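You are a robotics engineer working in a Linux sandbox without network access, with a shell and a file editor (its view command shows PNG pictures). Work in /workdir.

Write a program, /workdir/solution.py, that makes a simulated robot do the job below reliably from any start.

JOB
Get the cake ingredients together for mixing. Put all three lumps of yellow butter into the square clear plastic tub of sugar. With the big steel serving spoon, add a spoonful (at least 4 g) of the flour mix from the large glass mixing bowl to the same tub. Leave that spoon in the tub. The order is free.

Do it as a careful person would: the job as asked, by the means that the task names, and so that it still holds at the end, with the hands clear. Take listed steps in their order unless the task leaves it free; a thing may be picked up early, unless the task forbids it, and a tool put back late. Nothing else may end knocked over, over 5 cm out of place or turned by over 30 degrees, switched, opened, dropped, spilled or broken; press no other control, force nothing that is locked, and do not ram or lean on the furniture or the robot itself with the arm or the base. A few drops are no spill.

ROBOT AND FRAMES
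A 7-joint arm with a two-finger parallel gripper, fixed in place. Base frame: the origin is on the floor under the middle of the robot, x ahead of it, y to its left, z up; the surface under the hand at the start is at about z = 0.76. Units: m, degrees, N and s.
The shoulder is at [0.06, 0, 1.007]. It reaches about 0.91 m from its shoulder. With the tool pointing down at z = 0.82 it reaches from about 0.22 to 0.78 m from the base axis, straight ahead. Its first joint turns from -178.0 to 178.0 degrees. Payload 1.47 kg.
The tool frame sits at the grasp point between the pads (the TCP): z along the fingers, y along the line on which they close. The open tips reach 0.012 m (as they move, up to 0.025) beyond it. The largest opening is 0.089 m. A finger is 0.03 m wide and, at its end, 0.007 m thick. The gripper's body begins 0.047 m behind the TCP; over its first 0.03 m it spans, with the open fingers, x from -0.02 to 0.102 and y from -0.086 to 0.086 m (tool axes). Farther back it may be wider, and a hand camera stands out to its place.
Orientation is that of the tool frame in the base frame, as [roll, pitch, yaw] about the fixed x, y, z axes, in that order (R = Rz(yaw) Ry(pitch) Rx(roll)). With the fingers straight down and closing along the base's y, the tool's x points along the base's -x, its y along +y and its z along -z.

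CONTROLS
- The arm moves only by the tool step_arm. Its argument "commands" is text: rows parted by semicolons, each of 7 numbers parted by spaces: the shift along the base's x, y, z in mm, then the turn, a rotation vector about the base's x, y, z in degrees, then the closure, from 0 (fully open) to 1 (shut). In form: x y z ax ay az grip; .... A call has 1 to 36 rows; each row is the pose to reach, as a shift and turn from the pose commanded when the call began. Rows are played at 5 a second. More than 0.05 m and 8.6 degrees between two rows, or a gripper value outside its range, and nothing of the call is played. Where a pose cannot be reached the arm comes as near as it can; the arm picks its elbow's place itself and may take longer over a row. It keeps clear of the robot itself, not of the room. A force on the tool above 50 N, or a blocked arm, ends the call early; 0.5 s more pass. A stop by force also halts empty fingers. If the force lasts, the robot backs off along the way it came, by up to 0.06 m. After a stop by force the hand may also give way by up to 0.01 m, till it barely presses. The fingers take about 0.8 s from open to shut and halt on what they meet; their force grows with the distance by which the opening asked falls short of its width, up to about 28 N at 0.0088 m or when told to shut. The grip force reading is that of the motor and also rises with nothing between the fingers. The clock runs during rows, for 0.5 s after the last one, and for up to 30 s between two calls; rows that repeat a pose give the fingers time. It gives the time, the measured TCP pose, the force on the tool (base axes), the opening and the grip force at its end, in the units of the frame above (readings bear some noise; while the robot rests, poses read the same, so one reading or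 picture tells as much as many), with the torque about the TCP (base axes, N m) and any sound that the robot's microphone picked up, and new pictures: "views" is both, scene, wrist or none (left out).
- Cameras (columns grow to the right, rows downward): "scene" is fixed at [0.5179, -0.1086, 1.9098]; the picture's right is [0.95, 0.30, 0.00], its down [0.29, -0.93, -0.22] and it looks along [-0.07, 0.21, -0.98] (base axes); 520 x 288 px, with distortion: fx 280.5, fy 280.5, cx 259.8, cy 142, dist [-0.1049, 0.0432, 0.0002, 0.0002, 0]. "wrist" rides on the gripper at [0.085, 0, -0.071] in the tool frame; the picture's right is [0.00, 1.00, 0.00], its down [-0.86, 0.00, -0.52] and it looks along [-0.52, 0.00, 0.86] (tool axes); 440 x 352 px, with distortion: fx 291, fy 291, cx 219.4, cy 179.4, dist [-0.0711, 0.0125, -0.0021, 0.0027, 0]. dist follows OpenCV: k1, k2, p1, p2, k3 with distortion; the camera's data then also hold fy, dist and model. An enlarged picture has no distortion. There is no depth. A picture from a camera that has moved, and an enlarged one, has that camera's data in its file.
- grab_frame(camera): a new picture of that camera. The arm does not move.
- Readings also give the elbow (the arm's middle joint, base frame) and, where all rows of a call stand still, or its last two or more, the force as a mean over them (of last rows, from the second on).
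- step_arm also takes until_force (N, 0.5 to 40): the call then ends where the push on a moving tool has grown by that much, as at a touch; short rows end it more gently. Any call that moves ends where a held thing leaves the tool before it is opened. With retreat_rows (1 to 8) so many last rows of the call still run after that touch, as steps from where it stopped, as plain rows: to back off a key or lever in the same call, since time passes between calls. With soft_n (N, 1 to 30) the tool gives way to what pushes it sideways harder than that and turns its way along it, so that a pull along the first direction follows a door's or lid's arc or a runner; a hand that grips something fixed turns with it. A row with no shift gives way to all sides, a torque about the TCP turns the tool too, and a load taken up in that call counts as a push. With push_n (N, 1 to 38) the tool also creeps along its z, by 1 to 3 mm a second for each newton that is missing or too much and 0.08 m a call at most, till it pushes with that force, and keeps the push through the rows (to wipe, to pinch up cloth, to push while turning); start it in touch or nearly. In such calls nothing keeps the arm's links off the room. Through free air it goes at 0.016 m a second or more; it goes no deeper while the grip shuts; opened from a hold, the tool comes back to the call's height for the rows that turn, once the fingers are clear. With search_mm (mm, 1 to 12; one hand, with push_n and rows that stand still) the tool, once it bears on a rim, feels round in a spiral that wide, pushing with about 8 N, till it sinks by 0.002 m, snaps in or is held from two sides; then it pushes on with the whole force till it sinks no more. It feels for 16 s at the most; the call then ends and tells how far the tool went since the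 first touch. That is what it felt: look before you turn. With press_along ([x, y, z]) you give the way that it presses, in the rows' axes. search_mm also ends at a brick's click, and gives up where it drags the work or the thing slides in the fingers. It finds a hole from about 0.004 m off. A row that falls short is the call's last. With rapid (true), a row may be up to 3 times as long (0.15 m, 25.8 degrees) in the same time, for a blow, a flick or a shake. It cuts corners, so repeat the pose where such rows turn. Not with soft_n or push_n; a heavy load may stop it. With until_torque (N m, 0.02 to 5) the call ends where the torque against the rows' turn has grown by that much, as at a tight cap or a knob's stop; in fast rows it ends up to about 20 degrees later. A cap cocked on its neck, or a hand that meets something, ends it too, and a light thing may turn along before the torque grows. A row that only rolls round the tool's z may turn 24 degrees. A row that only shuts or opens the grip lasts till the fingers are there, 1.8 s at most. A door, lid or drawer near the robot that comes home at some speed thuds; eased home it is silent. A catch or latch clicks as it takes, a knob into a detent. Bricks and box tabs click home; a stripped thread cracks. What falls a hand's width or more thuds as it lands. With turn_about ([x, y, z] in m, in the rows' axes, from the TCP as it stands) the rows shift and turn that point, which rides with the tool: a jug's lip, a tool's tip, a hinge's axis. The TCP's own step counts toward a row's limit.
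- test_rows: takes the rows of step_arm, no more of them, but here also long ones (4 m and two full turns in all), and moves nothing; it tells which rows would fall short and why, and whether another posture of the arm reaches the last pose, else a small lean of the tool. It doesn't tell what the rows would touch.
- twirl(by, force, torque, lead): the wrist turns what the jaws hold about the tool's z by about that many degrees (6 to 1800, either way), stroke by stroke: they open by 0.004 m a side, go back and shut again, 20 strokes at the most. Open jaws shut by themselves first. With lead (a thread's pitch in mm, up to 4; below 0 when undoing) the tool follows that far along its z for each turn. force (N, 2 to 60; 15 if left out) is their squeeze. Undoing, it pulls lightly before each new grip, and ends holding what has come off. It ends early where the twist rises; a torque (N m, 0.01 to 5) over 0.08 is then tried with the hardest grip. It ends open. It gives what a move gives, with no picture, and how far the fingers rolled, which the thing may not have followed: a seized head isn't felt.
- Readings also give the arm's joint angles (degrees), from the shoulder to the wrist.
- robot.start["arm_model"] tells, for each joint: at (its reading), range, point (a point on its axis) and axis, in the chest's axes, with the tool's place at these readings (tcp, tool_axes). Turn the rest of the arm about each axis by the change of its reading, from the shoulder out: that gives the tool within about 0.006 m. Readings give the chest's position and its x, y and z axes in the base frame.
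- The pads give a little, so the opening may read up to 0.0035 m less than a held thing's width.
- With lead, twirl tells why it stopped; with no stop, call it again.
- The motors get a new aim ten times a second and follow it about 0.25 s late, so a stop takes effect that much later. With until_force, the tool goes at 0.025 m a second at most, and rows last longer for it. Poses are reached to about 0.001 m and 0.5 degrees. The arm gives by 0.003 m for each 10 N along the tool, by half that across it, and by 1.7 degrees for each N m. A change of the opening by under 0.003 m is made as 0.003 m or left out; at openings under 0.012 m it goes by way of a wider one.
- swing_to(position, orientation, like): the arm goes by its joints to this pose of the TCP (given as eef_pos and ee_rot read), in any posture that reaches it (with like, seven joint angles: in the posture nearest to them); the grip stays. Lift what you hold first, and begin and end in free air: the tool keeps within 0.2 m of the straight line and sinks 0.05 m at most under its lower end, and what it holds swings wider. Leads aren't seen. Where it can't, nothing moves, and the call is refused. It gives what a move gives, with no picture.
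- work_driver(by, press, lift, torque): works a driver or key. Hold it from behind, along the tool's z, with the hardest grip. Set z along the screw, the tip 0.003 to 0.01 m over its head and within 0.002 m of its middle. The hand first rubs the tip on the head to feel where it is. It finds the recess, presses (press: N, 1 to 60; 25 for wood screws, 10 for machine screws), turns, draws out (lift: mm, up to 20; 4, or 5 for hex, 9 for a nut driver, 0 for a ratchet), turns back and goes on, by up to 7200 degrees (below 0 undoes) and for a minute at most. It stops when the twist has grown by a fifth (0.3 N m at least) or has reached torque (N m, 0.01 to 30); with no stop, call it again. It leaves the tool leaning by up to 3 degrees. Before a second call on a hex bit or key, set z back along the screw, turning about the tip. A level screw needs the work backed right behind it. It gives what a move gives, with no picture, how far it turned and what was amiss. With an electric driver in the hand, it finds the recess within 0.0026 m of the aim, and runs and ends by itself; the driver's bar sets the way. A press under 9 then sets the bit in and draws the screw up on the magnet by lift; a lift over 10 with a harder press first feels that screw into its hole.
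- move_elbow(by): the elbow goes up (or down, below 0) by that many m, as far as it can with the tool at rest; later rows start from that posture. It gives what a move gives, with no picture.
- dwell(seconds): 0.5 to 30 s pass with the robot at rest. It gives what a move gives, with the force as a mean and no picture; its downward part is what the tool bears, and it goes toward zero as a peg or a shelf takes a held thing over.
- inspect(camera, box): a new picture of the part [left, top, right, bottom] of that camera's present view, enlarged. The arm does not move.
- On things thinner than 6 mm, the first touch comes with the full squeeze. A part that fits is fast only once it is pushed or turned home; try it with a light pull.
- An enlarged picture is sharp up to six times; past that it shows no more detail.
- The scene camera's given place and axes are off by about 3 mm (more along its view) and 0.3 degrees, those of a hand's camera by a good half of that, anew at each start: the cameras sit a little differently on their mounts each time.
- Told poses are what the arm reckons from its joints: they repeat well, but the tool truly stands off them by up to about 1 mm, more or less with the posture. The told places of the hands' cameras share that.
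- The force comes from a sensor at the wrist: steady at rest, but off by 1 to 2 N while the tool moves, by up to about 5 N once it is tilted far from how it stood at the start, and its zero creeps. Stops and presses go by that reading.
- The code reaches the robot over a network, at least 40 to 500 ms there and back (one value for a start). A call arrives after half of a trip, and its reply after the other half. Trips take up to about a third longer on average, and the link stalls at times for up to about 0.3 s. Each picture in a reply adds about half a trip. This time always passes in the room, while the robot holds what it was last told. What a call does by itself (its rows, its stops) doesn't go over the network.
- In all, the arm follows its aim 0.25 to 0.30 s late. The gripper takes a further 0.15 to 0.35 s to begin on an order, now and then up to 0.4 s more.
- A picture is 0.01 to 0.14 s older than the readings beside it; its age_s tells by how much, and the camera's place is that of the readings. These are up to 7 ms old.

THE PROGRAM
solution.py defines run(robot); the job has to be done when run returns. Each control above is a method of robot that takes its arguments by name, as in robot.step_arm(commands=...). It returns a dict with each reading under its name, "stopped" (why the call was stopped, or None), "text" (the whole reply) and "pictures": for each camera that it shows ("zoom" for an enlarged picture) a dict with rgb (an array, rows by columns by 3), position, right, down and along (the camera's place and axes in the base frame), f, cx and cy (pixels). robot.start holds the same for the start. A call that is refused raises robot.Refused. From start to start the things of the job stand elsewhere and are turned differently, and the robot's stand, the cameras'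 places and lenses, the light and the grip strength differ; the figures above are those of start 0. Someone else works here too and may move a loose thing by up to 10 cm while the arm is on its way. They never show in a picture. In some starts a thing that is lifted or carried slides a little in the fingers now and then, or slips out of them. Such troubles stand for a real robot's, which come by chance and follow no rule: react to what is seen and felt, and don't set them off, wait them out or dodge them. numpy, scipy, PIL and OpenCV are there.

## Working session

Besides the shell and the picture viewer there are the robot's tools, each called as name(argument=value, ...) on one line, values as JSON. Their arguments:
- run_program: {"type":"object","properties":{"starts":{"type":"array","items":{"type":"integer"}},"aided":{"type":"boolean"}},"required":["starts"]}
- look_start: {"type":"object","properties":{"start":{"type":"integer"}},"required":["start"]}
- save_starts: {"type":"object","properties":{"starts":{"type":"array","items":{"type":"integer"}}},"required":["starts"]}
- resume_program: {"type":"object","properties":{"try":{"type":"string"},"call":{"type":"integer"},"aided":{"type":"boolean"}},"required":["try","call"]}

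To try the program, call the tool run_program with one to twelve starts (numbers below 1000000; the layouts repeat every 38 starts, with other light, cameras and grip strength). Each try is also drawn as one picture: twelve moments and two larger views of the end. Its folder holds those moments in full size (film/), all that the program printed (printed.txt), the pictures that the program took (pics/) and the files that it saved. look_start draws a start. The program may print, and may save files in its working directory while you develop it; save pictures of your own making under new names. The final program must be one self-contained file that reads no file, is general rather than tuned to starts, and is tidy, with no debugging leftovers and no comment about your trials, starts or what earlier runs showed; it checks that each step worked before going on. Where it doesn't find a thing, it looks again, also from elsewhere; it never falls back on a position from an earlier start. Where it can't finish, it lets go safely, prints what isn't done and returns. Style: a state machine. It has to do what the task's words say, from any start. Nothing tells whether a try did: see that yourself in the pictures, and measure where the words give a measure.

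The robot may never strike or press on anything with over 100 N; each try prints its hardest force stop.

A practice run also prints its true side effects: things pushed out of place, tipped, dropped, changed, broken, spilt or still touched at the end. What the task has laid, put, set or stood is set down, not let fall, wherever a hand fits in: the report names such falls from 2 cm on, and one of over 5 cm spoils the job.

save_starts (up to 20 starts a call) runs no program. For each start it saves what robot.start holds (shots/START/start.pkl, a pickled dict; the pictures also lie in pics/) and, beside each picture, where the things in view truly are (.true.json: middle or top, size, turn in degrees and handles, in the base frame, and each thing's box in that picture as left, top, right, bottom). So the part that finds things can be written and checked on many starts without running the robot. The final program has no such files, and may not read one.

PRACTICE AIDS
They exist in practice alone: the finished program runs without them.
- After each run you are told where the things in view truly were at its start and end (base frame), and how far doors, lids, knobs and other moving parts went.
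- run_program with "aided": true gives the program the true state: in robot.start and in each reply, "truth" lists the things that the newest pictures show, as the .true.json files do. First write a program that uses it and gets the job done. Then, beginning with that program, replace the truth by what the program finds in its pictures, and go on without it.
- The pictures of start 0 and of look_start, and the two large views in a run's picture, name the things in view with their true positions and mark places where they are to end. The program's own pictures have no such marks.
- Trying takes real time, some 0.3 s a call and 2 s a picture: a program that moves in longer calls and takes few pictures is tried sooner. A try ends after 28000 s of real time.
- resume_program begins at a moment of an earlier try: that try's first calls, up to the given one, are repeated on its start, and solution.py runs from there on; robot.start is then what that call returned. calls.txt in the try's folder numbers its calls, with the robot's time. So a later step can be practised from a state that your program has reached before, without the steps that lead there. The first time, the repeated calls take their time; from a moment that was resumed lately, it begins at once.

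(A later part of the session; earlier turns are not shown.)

```bash
cd /workdir && cat src/a_base.py src/b_arm.py
```

```text
"""Put three lumps of butter, a spoonful of flour and the serving spoon into the tub of sugar.

The job is a state machine (class Job):

    for each lump:  survey > size_up_lump > grip_lump > carry_lump > release_lump
    then:           survey > size_up_spoon > grip_spoon > scoop > level_spoon > carry_spoon > pour
                    > leave_spoon > check
    when needed:    search, refill, recover, give_up

Lengths are in m and angles in degrees, in the base frame.
"""

import itertools
from dataclasses import dataclass, replace

import cv2
import numpy as np
from scipy import ndimage
from scipy.optimize import least_squares, minimize
from scipy.spatial import KDTree
from scipy.spatial.transform import Rotation

TABLE = 0.76
UP = np.array([0.0, 0.0, 1.0])
HOVER = TABLE + 0.23  # height of the TCP at which a held lump clears the tub and the spoon
TRAVEL = TABLE + 0.29  # and at which it clears the tallest things on the table
FREE_AIR = TABLE + 0.36  # height of the TCP at which the arm may swing into another posture
REACH = 0.98  # nothing farther from the base axis can be picked up
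LUMPS = 3

TUB_RIM = TABLE + 0.142
SUGAR = TABLE + 0.02
BOWL_RIM = TABLE + 0.106
BOWL_RADIUS = 0.107
FLOUR = TABLE + 0.05

OPENING = 0.0888
JAW_ROOM = 0.024  # how much wider than a lump the jaws stand as they go round it
RELEASE_ROOM = 0.011  # how much they open to let go of it
SPOON_GAP = 0.03  # their opening round the spoon's handle
TOUCH, EMPTY, SLACK, FIRM, IDEAL, CRUSHING = 0.45, 0.8, 3.6, 5.2, 8.8, 12.5  # squeezes on butter, in N
BUTTER_STIFFNESS = 1750.0  # N of squeeze for each m by which the jaws are asked to close

CARRY = TUB_RIM + 0.055  # height at which the spoon's head is carried
LEVEL = 2.0  # tilt at which the spoon carries flour over the table
SCOOPED = 5.0  # its tilt as it comes out of the flour
SETTLE = 22.0  # tilt at which loose flour drops off over the bowl
STEEP = 24.0  # tilt beyond which the rest is not safe over the table
SPILLING = 40.0  # tilt beyond which too little of it may be left

ARM_RADIUS = 0.06  # of the wrist and the forearm
CAMERA_ON_TOOL = np.array([0.085, 0.0, -0.071])
CAMERA_PITCH = 31.0  # the wrist camera looks this far back from the tool's z
CAMERA_RISE = 1.8  # px by which it shows things higher than its data have them
WOOD = (0.7, 0.44, 0.29)  # the table's colour in white light


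class Trouble(Exception):
    """A step did not work; the job looks again and goes on from what it sees."""


# ---------------------------------------------------------------- geometry


def wrap(angle, period=360.0):
    return (angle + period / 2) % period - period / 2


def toward(heading, rise=0.0):
    """Unit vector(s) with this heading and this angle above the horizontal."""
    heading, rise = np.broadcast_arrays(np.radians(heading), np.radians(rise))
    return np.stack([np.cos(rise) * np.cos(heading), np.cos(rise) * np.sin(heading), np.sin(rise)], -1)


def bearing(vector):
    return float(np.degrees(np.arctan2(vector[1], vector[0])))


def level_gap(a, b):
    return float(np.hypot(a[0] - b[0], a[1] - b[1]))


def at_height(point, z):
    return np.array([point[0], point[1], z])


def normalised(vectors):
    return vectors / np.linalg.norm(vectors, axis=-1, keepdims=True)


def grid(*axes):
    return np.array(list(itertools.product(*axes)), float)


@dataclass
class Pose:
    """A tool pose with level jaws: the camera is on the heading's side, and the fingers lean that way."""

    p: np.ndarray
    heading: float
    lean: float = 0.0

    @property
    def axes(self):
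        x, z = toward(self.heading, self.lean), toward(self.heading, self.lean - 90)
        return np.column_stack([x, np.cross(z, x), z])

    def to_base(self, points):
        return self.p + points @ self.axes.T

    def to_tool(self, points):
        return (points - self.p) @ self.axes

    def shifted(self, shift):
        return replace(self, p=self.p + shift)

    def backed(self, distance):
        return self.shifted(-distance * self.axes[:, 2])

    def is_like(self, other):
        turn = np.hypot(wrap(self.heading - other.heading), self.lean - other.lean)
        return bool(level_gap(self.p, other.p) < 0.015 and turn < 20)

    @classmethod
    def of(cls, position, axes):
        heading = wrap(bearing(axes[:, 1]) + 90)
        return cls(position, heading, float(np.degrees(np.arctan2(axes[:, 2] @ toward(heading), -axes[2, 2]))))

    @classmethod
    def holding(cls, on_tool, place, heading, lean):
        """The pose that brings a point which rides on the tool to this place."""
        return cls(place - cls(np.zeros(3), heading, lean).to_base(on_tool), heading, lean)

    @classmethod
    def viewing(cls, target, distance, heading, lean):
        """The pose from which the wrist camera has the target in the middle of its picture."""
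        camera = target - distance * toward(heading, lean - CAMERA_PITCH - 90)
        return cls.holding(CAMERA_ON_TOOL, camera, heading, lean)


def finger_reach(gap):
    """How far the fingertips stand out beyond the TCP."""
    return 0.026 - 0.0135 * (gap / OPENING) ** 3


def finger_points(gap):
    """Points on the fingers and their linkage, in tool axes."""
    half, tip = gap / 2, finger_reach(gap)
    knuckle = np.array([0.055 + 0.35 * gap, -0.037 - 3.4 * gap**2])
    link = np.vstack([np.linspace([half + 0.016, tip - 0.04], knuckle, 8), np.linspace(knuckle, [0.052, -0.08], 4)])
    side = np.vstack([
        grid((-0.016, 0, 0.016), [half + 0.007], tip - np.linspace(0, 0.037, 5)),
        grid((-0.009, 0.009), [half + 0.013], tip - np.linspace(0.008, 0.04, 4)),
        [(x, y, z) for x in (-0.007, 0.007) for y, z in link],
    ])
    return np.vstack([side, side * [1, -1, 1]])


def hand_points(gap):
    """Points on the whole hand: fingers, body, connector box and camera."""
    return np.vstack([
        finger_points(gap),
        grid((-0.021, 0.021), np.linspace(-0.052, 0.052, 11), [-0.045]),
        grid((-0.027, 0.027), np.linspace(-0.052, 0.052, 5), [-0.075]),
        grid((-0.038, 0.038), (-0.045, 0, 0.045), (-0.12, -0.16)),
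        grid((-0.057, -0.035), (-0.022, 0, 0.022), (-0.078, -0.118)),
        grid((0.05, 0.074), (-0.015, 0, 0.015), [-0.074]),
        grid([0.1], (-0.015, 0, 0.015), [-0.06]),
        grid([0.114], (-0.015, 0, 0.015), [-0.085]),
    ])


def wrist_points():
    """Where the middle of the wrist may be: it stands off the tool's z, on whichever side the arm chooses."""
    return 0.076 * toward(np.arange(0, 360, 30)) + [0, 0, -0.247]


# ---------------------------------------------------------------- the things


@dataclass
class Lump:
    """A lump of butter as a rounded block (a superellipsoid) that stands on the table."""

    centre: np.ndarray
    yaw: float = 0.0
    half: tuple = (0.021, 0.021, 0.024)

    POWER = 2.8

    @property
    def axes(self):
        return np.column_stack([toward(self.yaw), toward(self.yaw + 90), UP])

    def extent(self, directions):
        """How far it reaches from its centre along each direction."""
        dual = self.POWER / (self.POWER - 1)
        return (np.abs(directions @ self.axes * self.half) ** dual).sum(-1) ** (1 / dual)

    def slant(self, direction):
        """Angle between a direction and the line through the two points that flat jaws touch along it."""
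        local = direction @ self.axes * self.half
        touch = self.axes @ (self.half * np.sign(local) * np.abs(local) ** (1 / (self.POWER - 1)))
        return float(np.degrees(np.arccos(min(normalised(touch) @ direction, 1.0))))

    def surface(self):
        rays = toward(*grid(range(0, 360, 30), range(-90, 91, 30)).T)
        rays /= ((np.abs(rays) ** self.POWER).sum(-1) ** (1 / self.POWER))[:, None]
        return self.centre + (rays * self.half) @ self.axes.T


@dataclass
class Tub:
    """The tapered tub with rounded corners; its centre is given at the height of the rim."""

    centre: np.ndarray
    yaw: float

    @staticmethod
    def outline(yaw, half):
        """Points round a square with the rim's rounded corners, from its middle."""
        angles = np.radians(np.arange(2.5, 360, 5))
        power = 4.75
        radii = half / (np.abs(np.cos(angles)) ** power + np.abs(np.sin(angles)) ** power) ** (1 / power)
        return radii[:, None] * toward(yaw + np.degrees(angles))

    def outside_wall(self, points):
        """Level distance from the inner face of the wall, below zero within the tub."""
        local = np.abs((points - self.centre) @ np.column_stack([toward(self.yaw), toward(self.yaw + 90)]))
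        half = np.interp(points[..., 2], (SUGAR, TUB_RIM), (0.047, 0.055))
        corner = np.interp(points[..., 2], (SUGAR, TUB_RIM), (0.018, 0.024))
        beyond = local - (half - corner)[..., None]
        return np.linalg.norm(np.maximum(beyond, 0), axis=-1) + np.minimum(beyond.max(-1), 0) - corner

    def clearance(self, points):
        level = np.abs(self.outside_wall(points) - 0.0045) - 0.0045
        above = points[..., 2] - TUB_RIM
        return np.where(above > 0, np.hypot(np.maximum(level, 0), above), np.maximum(level, above))

    def corners(self):
        return [wrap(self.yaw + 45 + 90 * k) for k in range(4)]

    def corner_near(self, heading):
        return heading + wrap(self.yaw + 45 - heading, 90)

    def spot(self, heading, distance, z):
        return at_height(self.centre + distance * toward(heading), z)


@dataclass
class Spoon:
    """The serving spoon; heading and tilt are those of the way from its head to the end of its handle."""

    centre: np.ndarray
    heading: float
    tilt: float

    TIP, HEAD, END = -0.1225, -0.087, 0.1255
    STATIONS = (-0.1225, -0.087, -0.045, -0.02, 0.002, 0.024, 0.044, 0.064, 0.084, 0.104, 0.117, 0.1255)
    HALF_WIDTH = (0.006, 0.02, 0.0028, 0.0028, 0.0033, 0.004, 0.005, 0.0062, 0.0075, 0.0082, 0.0078, 0.003)
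    ARCH = (0.001, -0.001, 0.003, 0.0058, 0.0065, 0.0058, 0.0035, 0.0005, -0.0022, -0.004, -0.0042, -0.0042)

    @property
    def axes(self):
        along, up = toward(self.heading, self.tilt), toward(self.heading, self.tilt + 90)
        return np.column_stack([along, np.cross(up, along), up])

    @classmethod
    def resting(cls, middle, radius, floor, heading, offset, station):
        """In a vessel: its tip is at the height of the floor, and this station is on the rim round the middle,
        with the handle so far to the left of it."""
        rim = middle + 0.003 * UP + offset * toward(heading + 90) + np.sqrt(radius**2 - offset**2) * toward(heading)
        length, _, arch = cls.local(station) - cls.local(cls.TIP)
        tilt = np.degrees(np.arcsin(min((rim[2] - floor) / length, 1.0)) - np.arctan2(arch, length))
        return cls(rim - cls(np.zeros(3), heading, tilt).point(station), heading, tilt)

    @classmethod
    def half_width(cls, station):
        return np.interp(station, cls.STATIONS, cls.HALF_WIDTH)

    @classmethod
    def local(cls, station, across=0.0):
        station, across = np.broadcast_arrays(station, across)
        return np.stack([station, across, np.interp(station, cls.STATIONS, cls.ARCH)], -1)

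    def point(self, station, across=0.0):
        return self.centre + self.local(station, across) @ self.axes.T


@dataclass
class SpoonHold:
    """How the spoon sits in the fingers: by how much it is steeper than the tool leans.

    The handle tapers, so it is held by the front edges of the pads, and there it swivels when it slides.
    """

    pitch: float

    STATION = 0.016
    PIVOT = np.array([0.018, 0.0, 0.006])

    def spoon(self, pose):
        spoon = Spoon(np.zeros(3), pose.heading, pose.lean + self.pitch)
        return replace(spoon, centre=pose.to_base(self.PIVOT) - spoon.point(self.STATION))

    def pose(self, station, place, heading, tilt):
        """The tool pose that brings a station of the spoon to this place, with this heading and tilt."""
        pose = Pose(np.zeros(3), heading, tilt - self.pitch)
        return pose.shifted(place - self.spoon(pose).point(station))

    def steepest(self, poses):
        """The greatest tilt that the spoon has in these poses."""
        return max(pose.lean for pose in poses) + self.pitch

    def outline(self):
        """Points on the spoon, in tool axes."""
        pose, stations = Pose(np.zeros(3), 0.0), np.arange(Spoon.TIP, Spoon.END, 0.005)
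        points = self.spoon(pose).point(stations, np.outer([-1, 0, 1], Spoon.half_width(stations)))
        return pose.to_tool(points.reshape(-1, 3))


def bowl_clearance(bowl, points):
    level = np.linalg.norm((points - bowl)[..., :2], axis=-1) - BOWL_RADIUS
    return np.hypot(np.maximum(level, 0), np.maximum(points[..., 2] - BOWL_RIM, 0))


# ---------------------------------------------------------------- the arm


class Kinematics:
    """The arm's model, used to tell which poses are in comfortable reach."""

    STRETCHED = 34.0  # least angle of the elbow that leaves some reach in hand

    def __init__(self, start):
        model, chest = start["arm_model"], np.array(start["chest axes"])
        self.points = np.array(start["chest position"]) + np.array(model["point"]) @ chest
        self.axes = normalised(np.array(model["axis"]) @ chest)
        self.at = np.array(model["at"])
        self.tcp = np.array(start["eef_pos"])
        self.tool = Rotation.from_euler("xyz", start["ee_rot"], degrees=True).as_matrix()
        self.low, self.high = (np.array(model["range"]) + [12, -12]).T
        self.low[3] = self.STRETCHED
        self.shoulder = self.points[0]

    def azimuth(self, point):
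        return bearing(point - self.shoulder)

    def forward(self, angles):
        """The TCP, the tool's axes, and the point and the axis of each joint."""
        turn, shift, points, axes = np.eye(3), np.zeros(3), [], []
        steps = Rotation.from_rotvec(self.axes * np.radians(angles - self.at)[:, None]).as_matrix()
        for point, axis, step in zip(self.points, self.axes, steps):
            points.append(turn @ point + shift)
            axes.append(turn @ axis)
            shift, turn = shift + turn @ (point - step @ point), turn @ step
        return turn @ self.tcp + shift, turn @ self.tool, np.array(points), np.array(axes)

    def solve(self, pose):
        """Joint angles for the pose with the elbow up, or None."""
        azimuth, goal = self.azimuth(pose.p), pose.axes
        angles = np.clip([azimuth, 25, 0, 90, 0, 60, wrap(azimuth - pose.heading)], self.low, self.high)
        for _ in range(40):
            tcp, tool, points, axes = self.forward(angles)
            error = np.r_[pose.p - tcp, 0.2 * Rotation.from_matrix(goal @ tool.T).as_rotvec()]
            if np.linalg.norm(error) < 0.001:
                return angles
            jacobian = np.hstack([np.cross(axes, tcp - points), 0.2 * axes]).T
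            free = np.array([1, 1, 0.1, 1, 1, 1, 1.0])
            step = free * (jacobian.T @ np.linalg.solve(jacobian * free @ jacobian.T + 2e-4 * np.eye(6), error))
            step = np.degrees(step)
            angles = np.clip(angles + step * min(1.0, 25 / np.abs(step).max()), self.low, self.high)
        return None

    def reaches(self, *poses):
        return all(self.solve(pose) is not None for pose in poses)

    def forearm(self, pose):
        """Points from the elbow to the wrist, for a pose that is in reach."""
        points = self.forward(self.solve(pose))[2]
        return np.linspace(points[3], points[5], 20)

    def raised(self, pose, z):
        """The pose at this height or above, drawn in toward the shoulder as far as the reach demands."""
        high = replace(pose, p=at_height(pose.p, max(z, pose.p[2])))
        for inward in np.arange(0, 0.2, 0.015):
            drawn = high.shifted(-inward * toward(self.azimuth(pose.p)))
            if self.reaches(drawn):
                return drawn
        return high

    def ascent(self, pose, z):
        """Poses that lead from this one up to the height, as straight as the reach allows."""
        return [self.raised(pose, one) for one in (*np.arange(pose.p[2] + 0.05, z - 0.01, 0.05), z)]

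    def hidden(self, angles, eye, targets):
        """Which of the targets the arm hides from an eye."""
        tcp, tool, points, _ = self.forward(angles)
        chain = [points[0] - 0.27 * UP, points[0], points[2], points[3], points[5], points[6], tcp - 0.06 * tool[:, 2]]
        radii = (0.075, 0.09, 0.075, 0.085, 0.06, 0.052)
        balls = np.vstack([np.linspace(a, b, 10) for a, b in zip(chain, chain[1:])]) - eye
        rays = normalised(targets - eye)
        off_ray = (balls**2).sum(-1) - (rays @ balls.T) ** 2
        return (off_ray < np.repeat(radii, 10) ** 2).any(-1)


def closure(gap):
    return min(max(1 - gap / OPENING, 0.0), 1.0)


class Arm:
    """Moves the tool along smooth paths and keeps the newest readings."""

    ROW_TIME = 0.2
    MOST_ROWS = 36
    LEAST_STEP = 0.0032  # of the jaws

    def __init__(self, robot):
        self.robot = robot
        self.model = Kinematics(robot.start)
        self.asked = OPENING
        self.reading = robot.start
        self.aim = self.measured()

    def measured(self):
        turn = Rotation.from_euler("xyz", self.reading["ee_rot"], degrees=True)
        return np.array(self.reading["eef_pos"], float), turn.as_matrix()

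    @property
    def pose(self):
        return Pose.of(*self.aim)

    @property
    def angles(self):
        return np.array(self.reading["joint angles"])

    @property
    def gap(self):
        return self.reading["finger_gap"]

    @property
    def squeeze(self):
        return self.reading["grasp_force"]

    @property
    def leant(self):
        """Whether a link of the arm touched something in the last move."""
        return "leant on" in self.reading["text"]

    @property
    def flipped(self):
        """Whether the wrist has turned over, to the side where it cannot bend far enough to point the tool down."""
        return abs(self.angles[4]) > 90 and self.angles[5] < 0

    def look(self, camera):
        picture = self.robot.grab_frame(camera=camera)["pictures"][camera]
        return View({**picture, "cy": picture["cy"] - CAMERA_RISE} if camera == "wrist" else picture)

    def look_past_fingers(self):
        """A wrist picture without the fingers: its middle is taken with open jaws, and its sides with shut ones."""
        parts = []
        for gap in sorted((OPENING, 0.0), key=lambda one: abs(one - self.asked)):
            self.set_gap(gap)
            view = self.look("wrist")
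            aside = np.abs(np.arange(view.size[0]) - view.matrix[0, 2])[:, None] / view.f
            parts.append(view.rgb * (aside < 0.37 if gap else aside > 0.32))
        view.rgb = np.maximum(*parts)
        return view

    def enlarge(self, camera, view, target, radius):
        """An enlarged picture of what lies within the radius of the target, or None if it is out of view."""
        half = radius * view.f / np.linalg.norm(target - view.eye)
        middle = view.project(target)
        if not view.contains(middle):
            return None
        box = np.clip([middle - half, middle + half], 0, view.size).round().astype(int).ravel().tolist()
        return View(self.robot.inspect(camera=camera, box=box)["pictures"]["zoom"])

    def play(self, rows, **options):
        """Run rows of (position, axes); returns whether the last one was reached."""
        position, axes = self.aim
        steps = [(*(1000 * (p - position)), *Rotation.from_matrix(r @ axes.T).as_rotvec(degrees=True)) for p, r in rows]
        text = "; ".join(" ".join(f"{value:.3f}" for value in (*step, closure(self.asked))) for step in steps)
        self.reading = self.robot.step_arm(commands=text, **options)
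        position, axes = self.measured()
        miss = np.linalg.norm(position - rows[-1][0])
        twist = np.degrees(Rotation.from_matrix(axes @ rows[-1][1].T).magnitude())
        arrived = not self.reading["stopped"] and miss < 0.004 and twist < 2
        self.aim = rows[-1] if arrived else (position, axes)
        if "left the tool" in (self.reading["stopped"] or ""):
            raise Trouble("the held thing slipped")
        return arrived

    def rows_along(self, poses, speed, turn_rate):
        """Rows that follow straight legs between the poses, starting and ending gently."""
        knots = np.array([[*pose.p, pose.heading, pose.lean] for pose in [self.pose, *poses]])
        knots[:, 3] = np.unwrap(knots[:, 3], period=360)
        legs = np.diff(knots, axis=0)
        spans = np.maximum(np.linalg.norm(legs[:, :3], axis=1) / speed, np.hypot(legs[:, 3], legs[:, 4]) / turn_rate)
        clock = np.r_[0, np.cumsum(spans + 1e-6)]
        count = int(np.ceil(clock[-1] / self.ROW_TIME)) + 2
        pace = np.minimum(np.minimum(np.arange(1, count + 1), np.arange(count, 0, -1)), 3)
        times = clock[-1] * np.cumsum(pace) / pace.sum()
        values = np.column_stack([np.interp(times, clock, column) for column in knots.T])
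        return [(row[:3], Pose(row[:3], *row[3:]).axes) for row in values]

    def play_all(self, rows, **options):
        return all(self.play(rows[first:first + self.MOST_ROWS], **options)
                   for first in range(0, len(rows), self.MOST_ROWS))

    def move(self, *poses, speed=0.2, turn_rate=38.0):
        rows = self.rows_along(poses, speed, turn_rate)
        if not self.play_all(rows + rows[-1:]):
            raise Trouble(f"the arm did not reach its pose ({self.reading['stopped'] or 'it fell short'})")

    def feel(self, *poses, force):
        """Move slowly through the poses; returns False if a touch ended the move first."""
        return self.play_all(self.rows_along(poses, 0.04, 20.0), until_force=force)

    def travel(self, pose, height=TRAVEL):
        """Go up, round the shoulder to above the pose, and down to it; the wrist turns the way that it has room."""
        if self.flipped:
            self.move(*self.model.ascent(self.pose, FREE_AIR))
            self.restore_posture()
        up, down = self.model.ascent(self.pose, height), self.model.ascent(pose, height)[::-1]
        polar = []
        for end, turned in ((up[-1], -self.angles[6]), (down[0], 0.0)):
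            azimuth = self.model.azimuth(end.p)
            polar.append([azimuth, level_gap(end.p, self.model.shoulder), end.p[2],
                          turned + wrap(end.heading - azimuth - turned), end.lean])
        arc = [Pose(at_height(self.model.shoulder + radius * toward(azimuth), z), azimuth + turn, lean)
               for azimuth, radius, z, turn, lean in np.linspace(*polar, 9)[1:-1]]
        self.move(*up, *(self.model.raised(one, TABLE) for one in arc), *down, pose)

    def rise(self, height):
        """Go straight up by this much, or by as much of it as is in reach."""
        for pose in (self.pose.shifted(share * height * UP) for share in (1, 0.6, 0.3)):
            if self.model.reaches(pose):
                return self.move(pose, speed=0.08)

    def restore_posture(self):
        """In free air, swing back an elbow that has drifted aside or a flipped wrist; the tool ends where it was."""
        angles = self.model.solve(self.pose)
        if (abs(self.angles[2]) > 20 or self.flipped) and angles is not None:
            turn = Rotation.from_matrix(self.aim[1]).as_euler("xyz", degrees=True)
            self.reading = self.robot.swing_to(
                position=self.aim[0].tolist(), orientation=turn.tolist(), like=angles.tolist())
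            self.aim = self.measured()

    def rest(self, seconds):
        self.reading = self.robot.dwell(seconds=seconds)

    def ask_gap(self, gap):
        """Have the jaws go to this opening along with the next move."""
        self.asked = float(np.clip(gap, 0, OPENING))

    def set_gap(self, *gaps):
        """Take the jaws to these openings, one after the other, with the arm at rest."""
        self.ask_gap(gaps[-1])
        self.reading = self.robot.step_arm(commands="; ".join(f"0 0 0 0 0 0 {closure(gap):.4f}" for gap in gaps))
        if self.reading["stopped"]:
            self.aim = self.measured()

    def close_gently(self, width):
        """Close on a soft thing that is no wider than this, until the jaws hold it firmly without crushing it.

        The jaws make no small step, and they hunt between a light touch and a firm hold. So each new opening is
        reached in one stride from where they stand clear: finely spaced ones up to the touch, then the hold.
        """
        self.set_gap(width)
        clear = width + self.LEAST_STEP
        for _ in range(90):
            if FIRM <= self.squeeze <= CRUSHING:
                return
            if self.asked < 0.022:
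                break
            if self.squeeze < TOUCH:
                clear, gap = self.asked + self.LEAST_STEP, self.asked - 0.0005
            else:
                gap = self.asked - (IDEAL - self.squeeze) / BUTTER_STIFFNESS
            self.set_gap(clear, gap)
            if self.reading["stopped"]:
                self.set_gap(gap)
        raise Trouble("the fingers found nothing to hold")
```

```bash
cd /workdir && cat src/c_view.py src/d_find.py
```

```text
# ---------------------------------------------------------------- seeing


class View:
    """A picture together with its camera."""

    def __init__(self, picture):
        self.rgb = picture["rgb"].astype(np.float32) / 255
        self.size = np.array(self.rgb.shape[1::-1])
        self.eye = np.array(picture["position"], float)
        self.axes = np.column_stack([picture["right"], picture["down"], picture["along"]])
        self.f = picture["f"]
        self.matrix = np.array([[self.f, 0, picture["cx"]], [0, picture.get("fy", self.f), picture["cy"]], [0, 0, 1]])
        self.dist = np.array(picture.get("dist", np.zeros(5)), float)

    def project(self, points):
        local = (points - self.eye) @ self.axes
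        depth = np.maximum(local[..., 2], 1e-3)
        x, y = np.clip(local[..., 0] / depth, -1.5, 1.5), np.clip(local[..., 1] / depth, -1.5, 1.5)
        k1, k2, p1, p2, k3 = self.dist
        r2 = x * x + y * y
        gain = 1 + r2 * (k1 + r2 * (k2 + r2 * k3))
        bent = np.stack([x * gain + 2 * p1 * x * y + p2 * (r2 + 2 * x * x),
                         y * gain + 2 * p2 * x * y + p1 * (r2 + 2 * y * y)], -1)
        return bent * np.diag(self.matrix)[:2] + self.matrix[:2, 2]

    def rays(self, pixels):
        flat = cv2.undistortPoints(np.reshape(pixels, (-1, 1, 2)).astype(float), self.matrix, self.dist)[:, 0]
        return normalised(np.column_stack([flat, np.ones(len(flat))]) @ self.axes.T)

    def at_level(self, pixel, z):
        ray = self.rays(pixel)[0]
        return self.eye + ray * (z - self.eye[2]) / min(ray[2], -1e-3)

    def contains(self, pixels, border=0):
        return ((pixels >= border) & (pixels <= self.size - 1 - border)).all(-1)

    def sample(self, image, points, outside=0.0):
        """Values of a one-channel image, of this picture's size, where it shows the points."""
        pixels = self.project(points)
        flat = pixels.reshape(-1, 2).T[::-1]
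        return ndimage.map_coordinates(image, flat, np.float32, order=1, cval=outside).reshape(pixels.shape[:-1])

    def cover(self, *bodies):
        """A mask of what these bodies, each given as points, take up in the picture."""
        mask = np.zeros(self.rgb.shape[:2], np.float32)
        for points in bodies:
            cv2.fillConvexPoly(mask, cv2.convexHull(self.project(points).astype(np.int32)), 1.0)
        return mask

    def smooth(self, sigma=0.8):
        return cv2.GaussianBlur(self.rgb, (0, 0), sigma)


class Plan:
    """A square, level map round a centre, on to which pictures are laid."""

    def __init__(self, centre, radius, step):
        self.step = step
        ticks = np.arange(-round(radius / step), round(radius / step) + 1) * step
        x, y = np.meshgrid(ticks, ticks)
        self.points = at_height(centre, 0) + np.stack([x, y, np.zeros_like(x)], -1)

    def lay(self, view, image, z):
        pixels = view.project(self.points + z * UP).astype(np.float32)
        return cv2.remap(image.astype(np.float32), pixels, None, cv2.INTER_LINEAR)

    def mean_over(self, image, offsets):
        """For each place, the mean of the map at these offsets from it."""
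        cells = np.round(offsets[:, :2] / self.step).astype(int)
        half = np.abs(cells).max()
        kernel = np.zeros((2 * half + 1, 2 * half + 1), np.float32)
        np.add.at(kernel, (cells[:, 1] + half, cells[:, 0] + half), 1 / len(cells))
        return cv2.filter2D(image.astype(np.float32), -1, kernel, borderType=cv2.BORDER_CONSTANT)

    def peaks(self, score, spacing, least):
        """Row and column of the local maxima within reach, the highest first."""
        top = (score == ndimage.maximum_filter(score, int(2 * spacing / self.step))) & (score > least)
        top &= np.linalg.norm(self.points, axis=-1) < REACH
        return sorted(map(tuple, np.argwhere(top)), key=lambda cell: -score[cell])


def disc(radius):
    return cv2.getStructuringElement(cv2.MORPH_ELLIPSE, (2 * int(round(radius)) + 1,) * 2)


def rings(*radii):
    return np.vstack([radius * toward(np.arange(0, 360, 6)) for radius in radii])


def ramp(values, low, high):
    return np.clip((values - low) / (high - low), 0, 1).astype(np.float32)


def edges(rgb):
    """For each colour, by what share it changes from one pixel to the next."""
    logs = np.log(rgb + 0.1)
    return np.hypot(cv2.Sobel(logs, -1, 1, 0), cv2.Sobel(logs, -1, 0, 1)) / 8


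def climb(score, first, steps):
    """The values near the first ones that give the highest score, and that score."""
    simplex = np.vstack([np.zeros(len(first)), np.eye(len(first))])
    fit = minimize(lambda x: -score(first + x * steps), simplex[0], method="Nelder-Mead",
                   options={"initial_simplex": simplex, "xatol": 0.05, "fatol": 0.002})
    return first + fit.x * steps, -fit.fun


def hue(rgb):
    """From 0 for red to 1 for yellow; neither shade nor sheen changes it."""
    red, green, blue = np.moveaxis(rgb, -1, 0)
    return (green - blue) / np.maximum(red - blue, 0.02)


def wood_mask(rgb):
    red, blue, tone = rgb[..., 0], rgb[..., 2], hue(rgb)
    return (red - blue > 0.13 * red + 0.02) & (tone > 0.1) & (tone < 0.62) & (red > 0.2)


def wood_median(rgb, values, usual):
    """The median of some values over the wood in a picture, which tells the picture's colour cast."""
    wood = wood_mask(rgb) & (rgb[..., 0] < 0.98)
    return np.median(values[wood]) if wood.mean() > 0.02 else usual


def cooled(rgb):
    """The picture without a warm cast, as far as both its wood and its brightest things show one."""
    wood = np.array([wood_median(rgb, rgb[..., channel], usual) for channel, usual in enumerate(WOOD)]) / WOOD
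    white = np.percentile(rgb, 99, axis=(0, 1)) + 0.01
    return rgb * np.maximum(np.minimum(wood[0] / wood, (white[0] / white) ** 2), 1)


def yellowness(rgb):
    """How much yellower than the wood a pixel is: about 0.12 for butter, also where it is overexposed."""
    red, green, blue = np.moveaxis(rgb, -1, 0)
    table = wood_median(rgb, hue(rgb), 0.36)
    pale = ((red > 0.92 * green) & (red > blue)) * ramp(blue / (green + 0.01), 0.3, 0.45)
    blown = ramp(np.minimum(red, green), 0.93, 0.98) * ramp(green - blue, 0.0, 0.04)
    return np.maximum(pale * (green - blue - table * (red - blue)) / (red + 0.1), 0.13 * blown).astype(np.float32)


def glare(rgb):
    """Near 1 where a pixel is so bright that it has no colour left but the picture's cast."""
    return ramp(rgb.min(-1), 0.66, 0.82)


def butter_mask(rgb):
    return (yellowness(rgb) > 0.05) | (glare(rgb) > 0.5)


def greyness(rgb):
    """Near 1 for flour, sugar and steel; near 0 for wood and for dark or coloured things."""
    spread = (rgb.max(-1) - rgb.min(-1)) / (rgb.max(-1) + 0.02)
    return ramp(spread, 0.45, 0.25) * ramp(rgb.max(-1), 0.2, 0.3)


def likely_places(view, hidden):
    """Places in the scene picture that look like lumps, like the tub and like the bowl, the likeliest first."""
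    plan = Plan(np.zeros(2), REACH + 0.1, 0.005)

    def ranked(score, z, spacing, least):
        places = [at_height(plan.points[cell], z) for cell in plan.peaks(score, spacing, least)]
        return [place for place in places if not hidden(place)]

    rgb = plan.lay(view, view.rgb, TABLE + 0.026)
    yellow, around = np.maximum(yellowness(rgb), 0.08 * glare(rgb)), rings(0.04, 0.048)
    wood = wood_mask(rgb) & (yellow < 0.06)
    wood_around = plan.mean_over(wood, around)
    core = cv2.blur(cv2.erode(rgb[..., 1], disc(1)), (3, 3))
    brighter = core * wood_around / (plan.mean_over(rgb[..., 1] * wood, around) + 0.01)
    lump = cv2.GaussianBlur(yellow, (0, 0), 1.4) - np.maximum(plan.mean_over(yellow, around), 0)
    lump *= ramp(wood_around, 0.2, 0.8) * ramp(brighter, 1.0, 1.5)

    neutral = cooled(view.rgb)
    rgb = plan.lay(view, neutral, TABLE + 0.07)
    cool = ramp(rgb[..., 2] / (rgb[..., 0] + 0.02), 0.3, 0.9) * ramp(rgb[..., 2] / (rgb[..., 0] + 0.02), 1.4, 1.2)
    around = rings(0.1, 0.11)
    tub = plan.mean_over(cool, rings(0.015, 0.03, 0.045)) - plan.mean_over(cool, around)
    tub *= plan.mean_over(wood_mask(rgb), around) * plan.mean_over(greyness(rgb), rings(0.015, 0.03, 0.045))

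    rgb = plan.lay(view, neutral, FLOUR)
    flour = greyness(rgb) * (rgb[..., 0] > 0.93 * rgb.max(-1))
    bowl = plan.mean_over(flour, rings(0.02, 0.04, 0.06, 0.075)) ** 2 - plan.mean_over(flour, rings(0.125, 0.14))
    return ranked(lump, TABLE + 0.024, 0.022, 0.03), ranked(tub, TUB_RIM, 0.07, 0.03), ranked(bowl, FLOUR, 0.1, 0.3)


def find_tub(view, near, radius, screens=()):
    """The tub within the radius of a place, found by the outer edge of its pale rim; None if it is not there.

    The screens are bodies that hide a part of the picture.
    """
    lip, half = TUB_RIM - 0.005, 0.0642
    hidden = cv2.dilate(view.cover(*screens), disc(3))
    rgb = view.smooth()
    blue = np.log(rgb[..., 2] + 0.1)
    coolness = np.log(rgb[..., 2] + 0.1) - np.log(rgb[..., 0] + 0.1)
    coolness += max(-0.72 - wood_median(rgb, coolness, -0.8), 0)

    def share(values, band=0.0015):
        middle = np.array([values[0], values[1], values[3]])
        on, out = (middle + Tub.outline(values[2], half + side * band) for side in (-1, 1))
        brighter = np.tanh((view.sample(blue, on, np.nan) - view.sample(blue, out, np.nan)) / 0.3)
        pale = ramp(np.abs(view.sample(coolness, on) - 0.03), 0.45, 0.25)
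        seen = 1 - view.sample(hidden, on)
        return np.mean(np.nan_to_num(brighter * pale) * seen) / max(seen.mean(), 0.55) - ((values[3] - lip) / 0.03) ** 2

    plan = Plan(near, radius + 0.09, 0.002)
    laid, yaws = plan.lay(view, np.clip(blue, -1.2, 0) + np.clip(coolness, -0.6, 0.1), lip), np.arange(0, 90, 6)
    scores = np.array([plan.mean_over(laid, Tub.outline(yaw, half - 0.003))
                       - plan.mean_over(laid, Tub.outline(yaw, half + 0.003)) for yaw in yaws])
    within = np.linalg.norm((plan.points - near)[..., :2], axis=-1) < radius
    starts = [np.array([*plan.points[cell][:2], yaws[scores[(..., *cell)].argmax()], lip])
              for cell in plan.peaks(scores.max(0) * within, 0.008, 0.0)[:15]]
    if not starts:
        return None
    steps = np.array([0.002, 0.002, 3, 0.003])
    rough, _ = climb(lambda values: share(values, 0.003), max(starts, key=lambda values: share(values, 0.003)), steps)
    values, score = climb(share, rough, steps / 2)
    return Tub(at_height(values, TUB_RIM), wrap(values[2], 90)) if score > 0.42 else None


def is_hollow(view, tub):
    """Whether the rim is paler than what lies within it, as that of a solid thing of this shape is not."""
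    blue = np.log(view.smooth()[..., 2] + 0.1)
    rim, within = (view.sample(blue, tub.centre - 0.005 * UP + Tub.outline(tub.yaw, half), np.nan)
                   for half in (0.0627, 0.046))
    return np.nan_to_num(np.tanh((rim - within) / 0.3)).mean() > 0.15


def find_lumps(view):
    """Sightings of everything on the table with a lump's colour, size, shape and smooth face."""
    rgb, z = view.smooth(0.7), TABLE + 0.024
    coloured, rough = glare(rgb) < 1, edges(rgb)[..., 1]
    yellow = coloured & (yellowness(rgb) > 0.075)
    bright = rgb[..., 1] / wood_median(rgb, rgb[..., 1], 0.35)
    mask = ndimage.binary_fill_holes(ndimage.binary_opening(butter_mask(rgb), disc(1)))
    depth = ndimage.distance_transform_edt(mask)
    labels, _ = ndimage.label(mask)
    found = []
    for label, box in enumerate(ndimage.find_objects(labels), 1):
        blob = labels[box] == label
        corner = np.array([box[1].start, box[0].start])
        place = view.at_level(corner + np.array(blob.shape[::-1]) / 2, z)
        scale = view.f / ((place - view.eye) @ view.axes[:, 2])
        thickest = depth[box][blob].max()
        if not 0.011 < thickest / scale < 0.04:
            continue
        cores, count = ndimage.label(blob & (depth[box] > 0.7 * thickest))
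        owner = cores[tuple(ndimage.distance_transform_edt(cores == 0, return_indices=True)[1])]
        for core in range(1, count + 1):
            part = np.pad(blob & (owner == core), 1).astype(np.uint8)
            part = cv2.morphologyEx(part, cv2.MORPH_OPEN, disc(0.4 * thickest))[1:-1, 1:-1] > 0
            pixels = np.argwhere(part)[:, ::-1] + corner
            if not 0.0007 < len(pixels) / scale**2 < 0.0042:
                continue
            if yellow[box][part].sum() < 0.3 * max(coloured[box][part].sum(), 0.3 * len(pixels)):
                continue
            face = part & (depth[box] > 0.004 * scale)
            if rough[box][face].mean() * scale > 46 or np.median(bright[box][face]) < 0.85:
                continue
            outline = cv2.convexHull(pixels.astype(np.int32))[:, 0]
            if len(pixels) > 0.85 * cv2.contourArea(outline):
                found.append(Sighting(view, outline, view.at_level(pixels.mean(0), z)))
    return found


@dataclass
class Sighting:
    """A lump's outline in one picture."""

    view: View
    outline: np.ndarray
    centre: np.ndarray

    def planes(self):
        """Outward normals of planes through the camera that touch the outline."""
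        rays = self.view.rays(self.outline)
        middle = normalised(rays.mean(0))
        first = normalised(np.cross(middle, self.view.axes[:, 1]))
        sideways = toward(np.arange(0, 360, 12))[:, :2] @ np.array([first, np.cross(middle, first)])
        spread = (rays / (rays @ middle)[:, None]) @ sideways.T
        whole = self.view.contains(self.outline[spread.argmax(0)], border=2)
        return normalised(sideways - np.outer(spread.max(0) + 0.5 / self.view.f, middle))[whole]

    def lump(self):
        """The rounded block on the table that touches these planes; it is taken to be about as tall as long."""
        normals = self.planes()

        def block(values):
            height = 1.08 * max(values[3:])
            return Lump(at_height(values, TABLE + height), 1000 * values[2], (*values[3:], height))

        def misses(values):
            guess = block(values)
            gaps = normals @ (guess.centre - self.view.eye) + guess.extent(normals)
            return 1000 * np.r_[gaps, 0.2 * (values[3:] - 0.021)]

        fits = [least_squares(misses, [*self.centre[:2], yaw / 1000, 0.023, 0.019], loss="soft_l1", x_scale=0.001)
                for yaw in (0, 45, 90, 135)]
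        return block(min(fits, key=lambda fit: fit.cost).x)


def find_bowl(view, near, radius):
    """The likeliest middle of the glass bowl's rim within the radius of a place, and how well it fits."""
    rgb = view.smooth()
    blue = np.log(rgb[..., 2] + 0.1)

    def share(values, band):
        on, out = (values + rings(BOWL_RADIUS + side * band) for side in (-1, 1))
        step = view.sample(blue, on, np.nan) - view.sample(blue, out, np.nan)
        return np.mean(np.nan_to_num(np.tanh(step / 0.15))) - ((values[2] - BOWL_RIM) / 0.03) ** 2

    plan = Plan(near, radius + 0.12, 0.002)
    laid = plan.lay(view, np.clip(blue, -1.2, 0), BOWL_RIM)
    scores = plan.mean_over(laid, rings(BOWL_RADIUS - 0.003)) - plan.mean_over(laid, rings(BOWL_RADIUS + 0.003))
    within = np.linalg.norm((plan.points - near)[..., :2], axis=-1) < radius
    starts = [at_height(plan.points[cell], BOWL_RIM) for cell in plan.peaks(scores * within, 0.006, 0.0)[:15]]
    rough = max(starts + [at_height(near, BOWL_RIM)], key=lambda values: share(values, 0.003))
    values, score = climb(lambda values: share(values, 0.002), rough, np.full(3, 0.002))
    return at_height(values, BOWL_RIM), score


class Handle:
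    """Tells how well the spoon's handle, a pale strip that widens toward its end, fits a picture."""

    STATIONS = np.arange(-0.03, 0.115, 0.005)

    def __init__(self, view):
        self.view = view
        self.blue = np.log(view.smooth(0.7)[..., 2] + 0.1)

    def shade(self, points):
        return self.view.sample(self.blue, points, np.nan)

    def sides(self, spoon, stations=STATIONS, shifts=np.zeros(3)):
        """How much paler it is than what lies on both sides; one value for each shift of the spoon."""
        half = spoon.half_width(stations)
        across = np.vstack([np.outer([-0.6, -0.3, 0, 0.3, 0.6], half), half + 0.0012, -half - 0.0012])
        shades = self.shade(shifts[..., None, None, :] + spoon.point(stations, across))
        steps = shades[..., :5, :].mean(-2, keepdims=True) - shades[..., 5:, :]
        return np.nan_to_num(np.tanh(steps / 0.3)).mean((-2, -1))

    def match(self, spoon):
        across = np.array([[-0.003], [0], [0.003]])
        before, beyond = (self.shade(spoon.point(spoon.END - 0.001 + side * np.arange(0.001, 0.008, 0.001), across))
                          for side in (-1, 1))
        return 0.8 * self.sides(spoon) + 0.2 * np.nan_to_num(np.tanh((before.mean() - beyond.mean()) / 0.6))


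def find_spoon(view, bowl):
    """The likeliest spoon that stands in the bowl with its handle on the rim, and how well it fits."""
    handle = Handle(view)

    def resting(values):
        return Spoon.resting(bowl, BOWL_RADIUS - 0.006, TABLE + 0.006, *values)

    def fit(values):
        return handle.match(resting(values)) - ((values[2] - 0.07) / 0.14) ** 2

    guesses = []
    for heading in range(0, 360, 3):
        offsets = np.arange(-0.03, 0.031, 0.002)
        shifts = np.outer(offsets, toward(heading + 90))
        scores = handle.sides(resting((heading, 0, 0.07)), handle.STATIONS[:-4:2], shifts)
        guesses.append((scores.max(), heading, offsets[scores.argmax()]))
    starts = [np.array([heading, offset, station]) for _, heading, offset in sorted(guesses)[-4:]
              for station in np.arange(0.012, 0.105, 0.004)]
    values, score = climb(fit, max(starts, key=fit), np.array([2, 0.002, 0.003]))
    return resting(values), score


def find_load(view, pose, hold, least=0.52):
    """How the spoon, which may have slid from this hold, sits in the fingers; None if it carries no flour.

    Between the fingers the head mirrors the shaded foot of a heap, as a dark band right behind the bright neck.
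    """
    shade = np.log(view.smooth(0.7).max(-1) + 0.05)
    across = np.arange(-0.004, 0.0041, 0.001)[:, None, None] + np.array([[-0.002], [0], [0.002]])

    def darkening(guess):
        neck, band = (view.sample(shade, guess.spoon(pose).point(np.arange(*stations, 0.002), across), np.nan)
                      for stations in ((-0.046, -0.028), (-0.056, -0.05)))
        return np.nan_to_num(neck.mean((1, 2), keepdims=True) - band).mean((1, 2)).max()

    best = max(map(SpoonHold, np.arange(hold.pitch - 9, 38, 0.5)), key=darkening)
    return best if darkening(best) > least else None


def shows_handle(view, tub, heading):
    """Whether a strip as wide as the handle, and unlike what lies on both sides, stands out of the tub this way."""
    stations = np.arange(0.06, 0.116, 0.004)
    half = Spoon.half_width(stations)
    across = np.vstack([np.outer([-0.7, 0, 0.7], half), half + 0.003, -half - 0.003])
    guesses = grid(heading + np.arange(-24, 25, 6), np.arange(-0.03, 0.031, 0.002), (0.01, 0.03, 0.05))
    spoons = [Spoon.resting(tub.centre, 0.064, SUGAR + 0.01, *guess) for guess in guesses]
    points = np.array([spoon.point(stations, across) for spoon in spoons])
    channels = np.log(view.smooth(0.7) + 0.1).transpose(2, 0, 1)
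    colours = np.stack([view.sample(channel, points, np.nan) for channel in channels], -1)
    from_sides = np.linalg.norm(colours[:, :3, None] - colours[:, None, 3:], axis=-1).mean(1).min(1)
    between_sides = np.linalg.norm(colours[:, 3] - colours[:, 4], axis=-1)
    return np.nan_to_num(np.tanh((from_sides - 0.5 * between_sides) / 0.25)).mean(-1).max() > 0.6


def shows_lump_gone(view, lump):
    """Whether the picture shows anything but butter or deep shade where the lump should be, upright or on its side."""
    rgb = view.smooth()
    shade = rgb[..., 0] < 0.8 * wood_median(rgb, rgb[..., 0], WOOD[0])
    core = at_height(lump.centre, TABLE + 0.018) + [0.5, 0.5, 0.3] * (lump.surface() - lump.centre)
    return view.sample((butter_mask(rgb) | shade).astype(np.float32), core, 1.0).mean() < 0.7


def butter_in(view, tub):
    """Places on the tub's floor that the picture shows covered with butter, one for each 0.25 square cm."""
    places = tub.spot(0, 0, SUGAR + 0.028) + grid(*[np.arange(-0.07, 0.071, 0.005)] * 2, [0])
    places = places[tub.outside_wall(places) < 0.004]
    return places[view.sample(yellowness(view.smooth(1.5)), places) > 0.06]


def clutter(view, but_for=None):
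    """Where the picture shows anything but smooth wood and the one given lump, with a margin."""
    rgb = view.smooth()
    taken = (~wood_mask(rgb) | (edges(rgb).max(-1) > 0.07) | (yellowness(rgb) > 0.06)).astype(np.uint8)
    margin = 0.005 * view.f / (view.eye[2] - TABLE)
    if but_for is not None:
        outline = cv2.convexHull(view.project(but_for.surface()).astype(np.int32))
        cv2.fillConvexPoly(taken, outline, 0)
        cv2.polylines(taken, [outline], True, 0, int(2 * margin) + 4)
    return cv2.dilate(cv2.morphologyEx(taken, cv2.MORPH_CLOSE, disc(2 * margin)), disc(margin)).astype(np.float32)


def raised_points(view, shade, others):
    """Points on what stands above the table: each pixel is put at the height where the other pictures match it."""
    pixels = np.dstack(np.meshgrid(*(np.arange(0, size, 2) for size in view.size)))
    rays = view.rays(pixels).reshape(*pixels.shape[:2], 3)
    rays /= np.maximum(-rays[..., 2:], 0.1)
    heights, costs = np.arange(0, 0.268, 0.005), []
    for height in heights:
        places = view.eye + rays * (view.eye[2] - TABLE - height)
        seen = [cv2.remap(image, other.project(places).astype(np.float32), None, cv2.INTER_LINEAR,
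                          borderValue=(np.nan,) * 3) for other, image in others]
        unlike = np.minimum(np.abs(seen - shade[::2, ::2]).mean(-1), 0.3)
        total, weight = (cv2.GaussianBlur(np.float32(part).mean(0), (0, 0), 2.0)
                         for part in (np.nan_to_num(unlike), np.isfinite(unlike)))
        costs.append(np.where(weight > 0.8, total / (weight + 1e-6), np.nan))
    best = heights[np.nan_to_num(costs, nan=1.0).argmin(0)]
    lower = np.where(heights[:, None, None] < 0.6 * best, costs, 1.0).min(0)
    sure = ndimage.binary_opening((best > 0.03) & (best < 0.258) & (lower > 1.3 * np.fmin.reduce(costs) + 0.008))
    return (view.eye + rays * (view.eye[2] - TABLE - best[..., None]))[sure]


def find_relief(views, lump):
    """From pictures taken side by side, points within what stands round a lump, from above its top to the table."""
    shades = [(view, np.log(view.smooth(1.0) + 0.15)) for view in views]
    clouds = [raised_points(*one, [other for other in shades if other is not one]) for one in shades]
    tops = np.vstack([cloud[KDTree(np.vstack(clouds[:k] + clouds[k + 1:])).query(cloud)[0] < 0.006]
                      for k, cloud in enumerate(clouds)])
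    tops = tops[np.min([view.sample(clutter(view, lump), tops, 1.0) for view in views], axis=0) > 0.5]
    columns = tops + np.linspace(-1, 0.1, 40)[:, None, None] * np.outer(tops[:, 2] - TABLE, UP)
    return 0.004 * np.unique(np.round(columns.reshape(-1, 3) / 0.004), axis=0)
```

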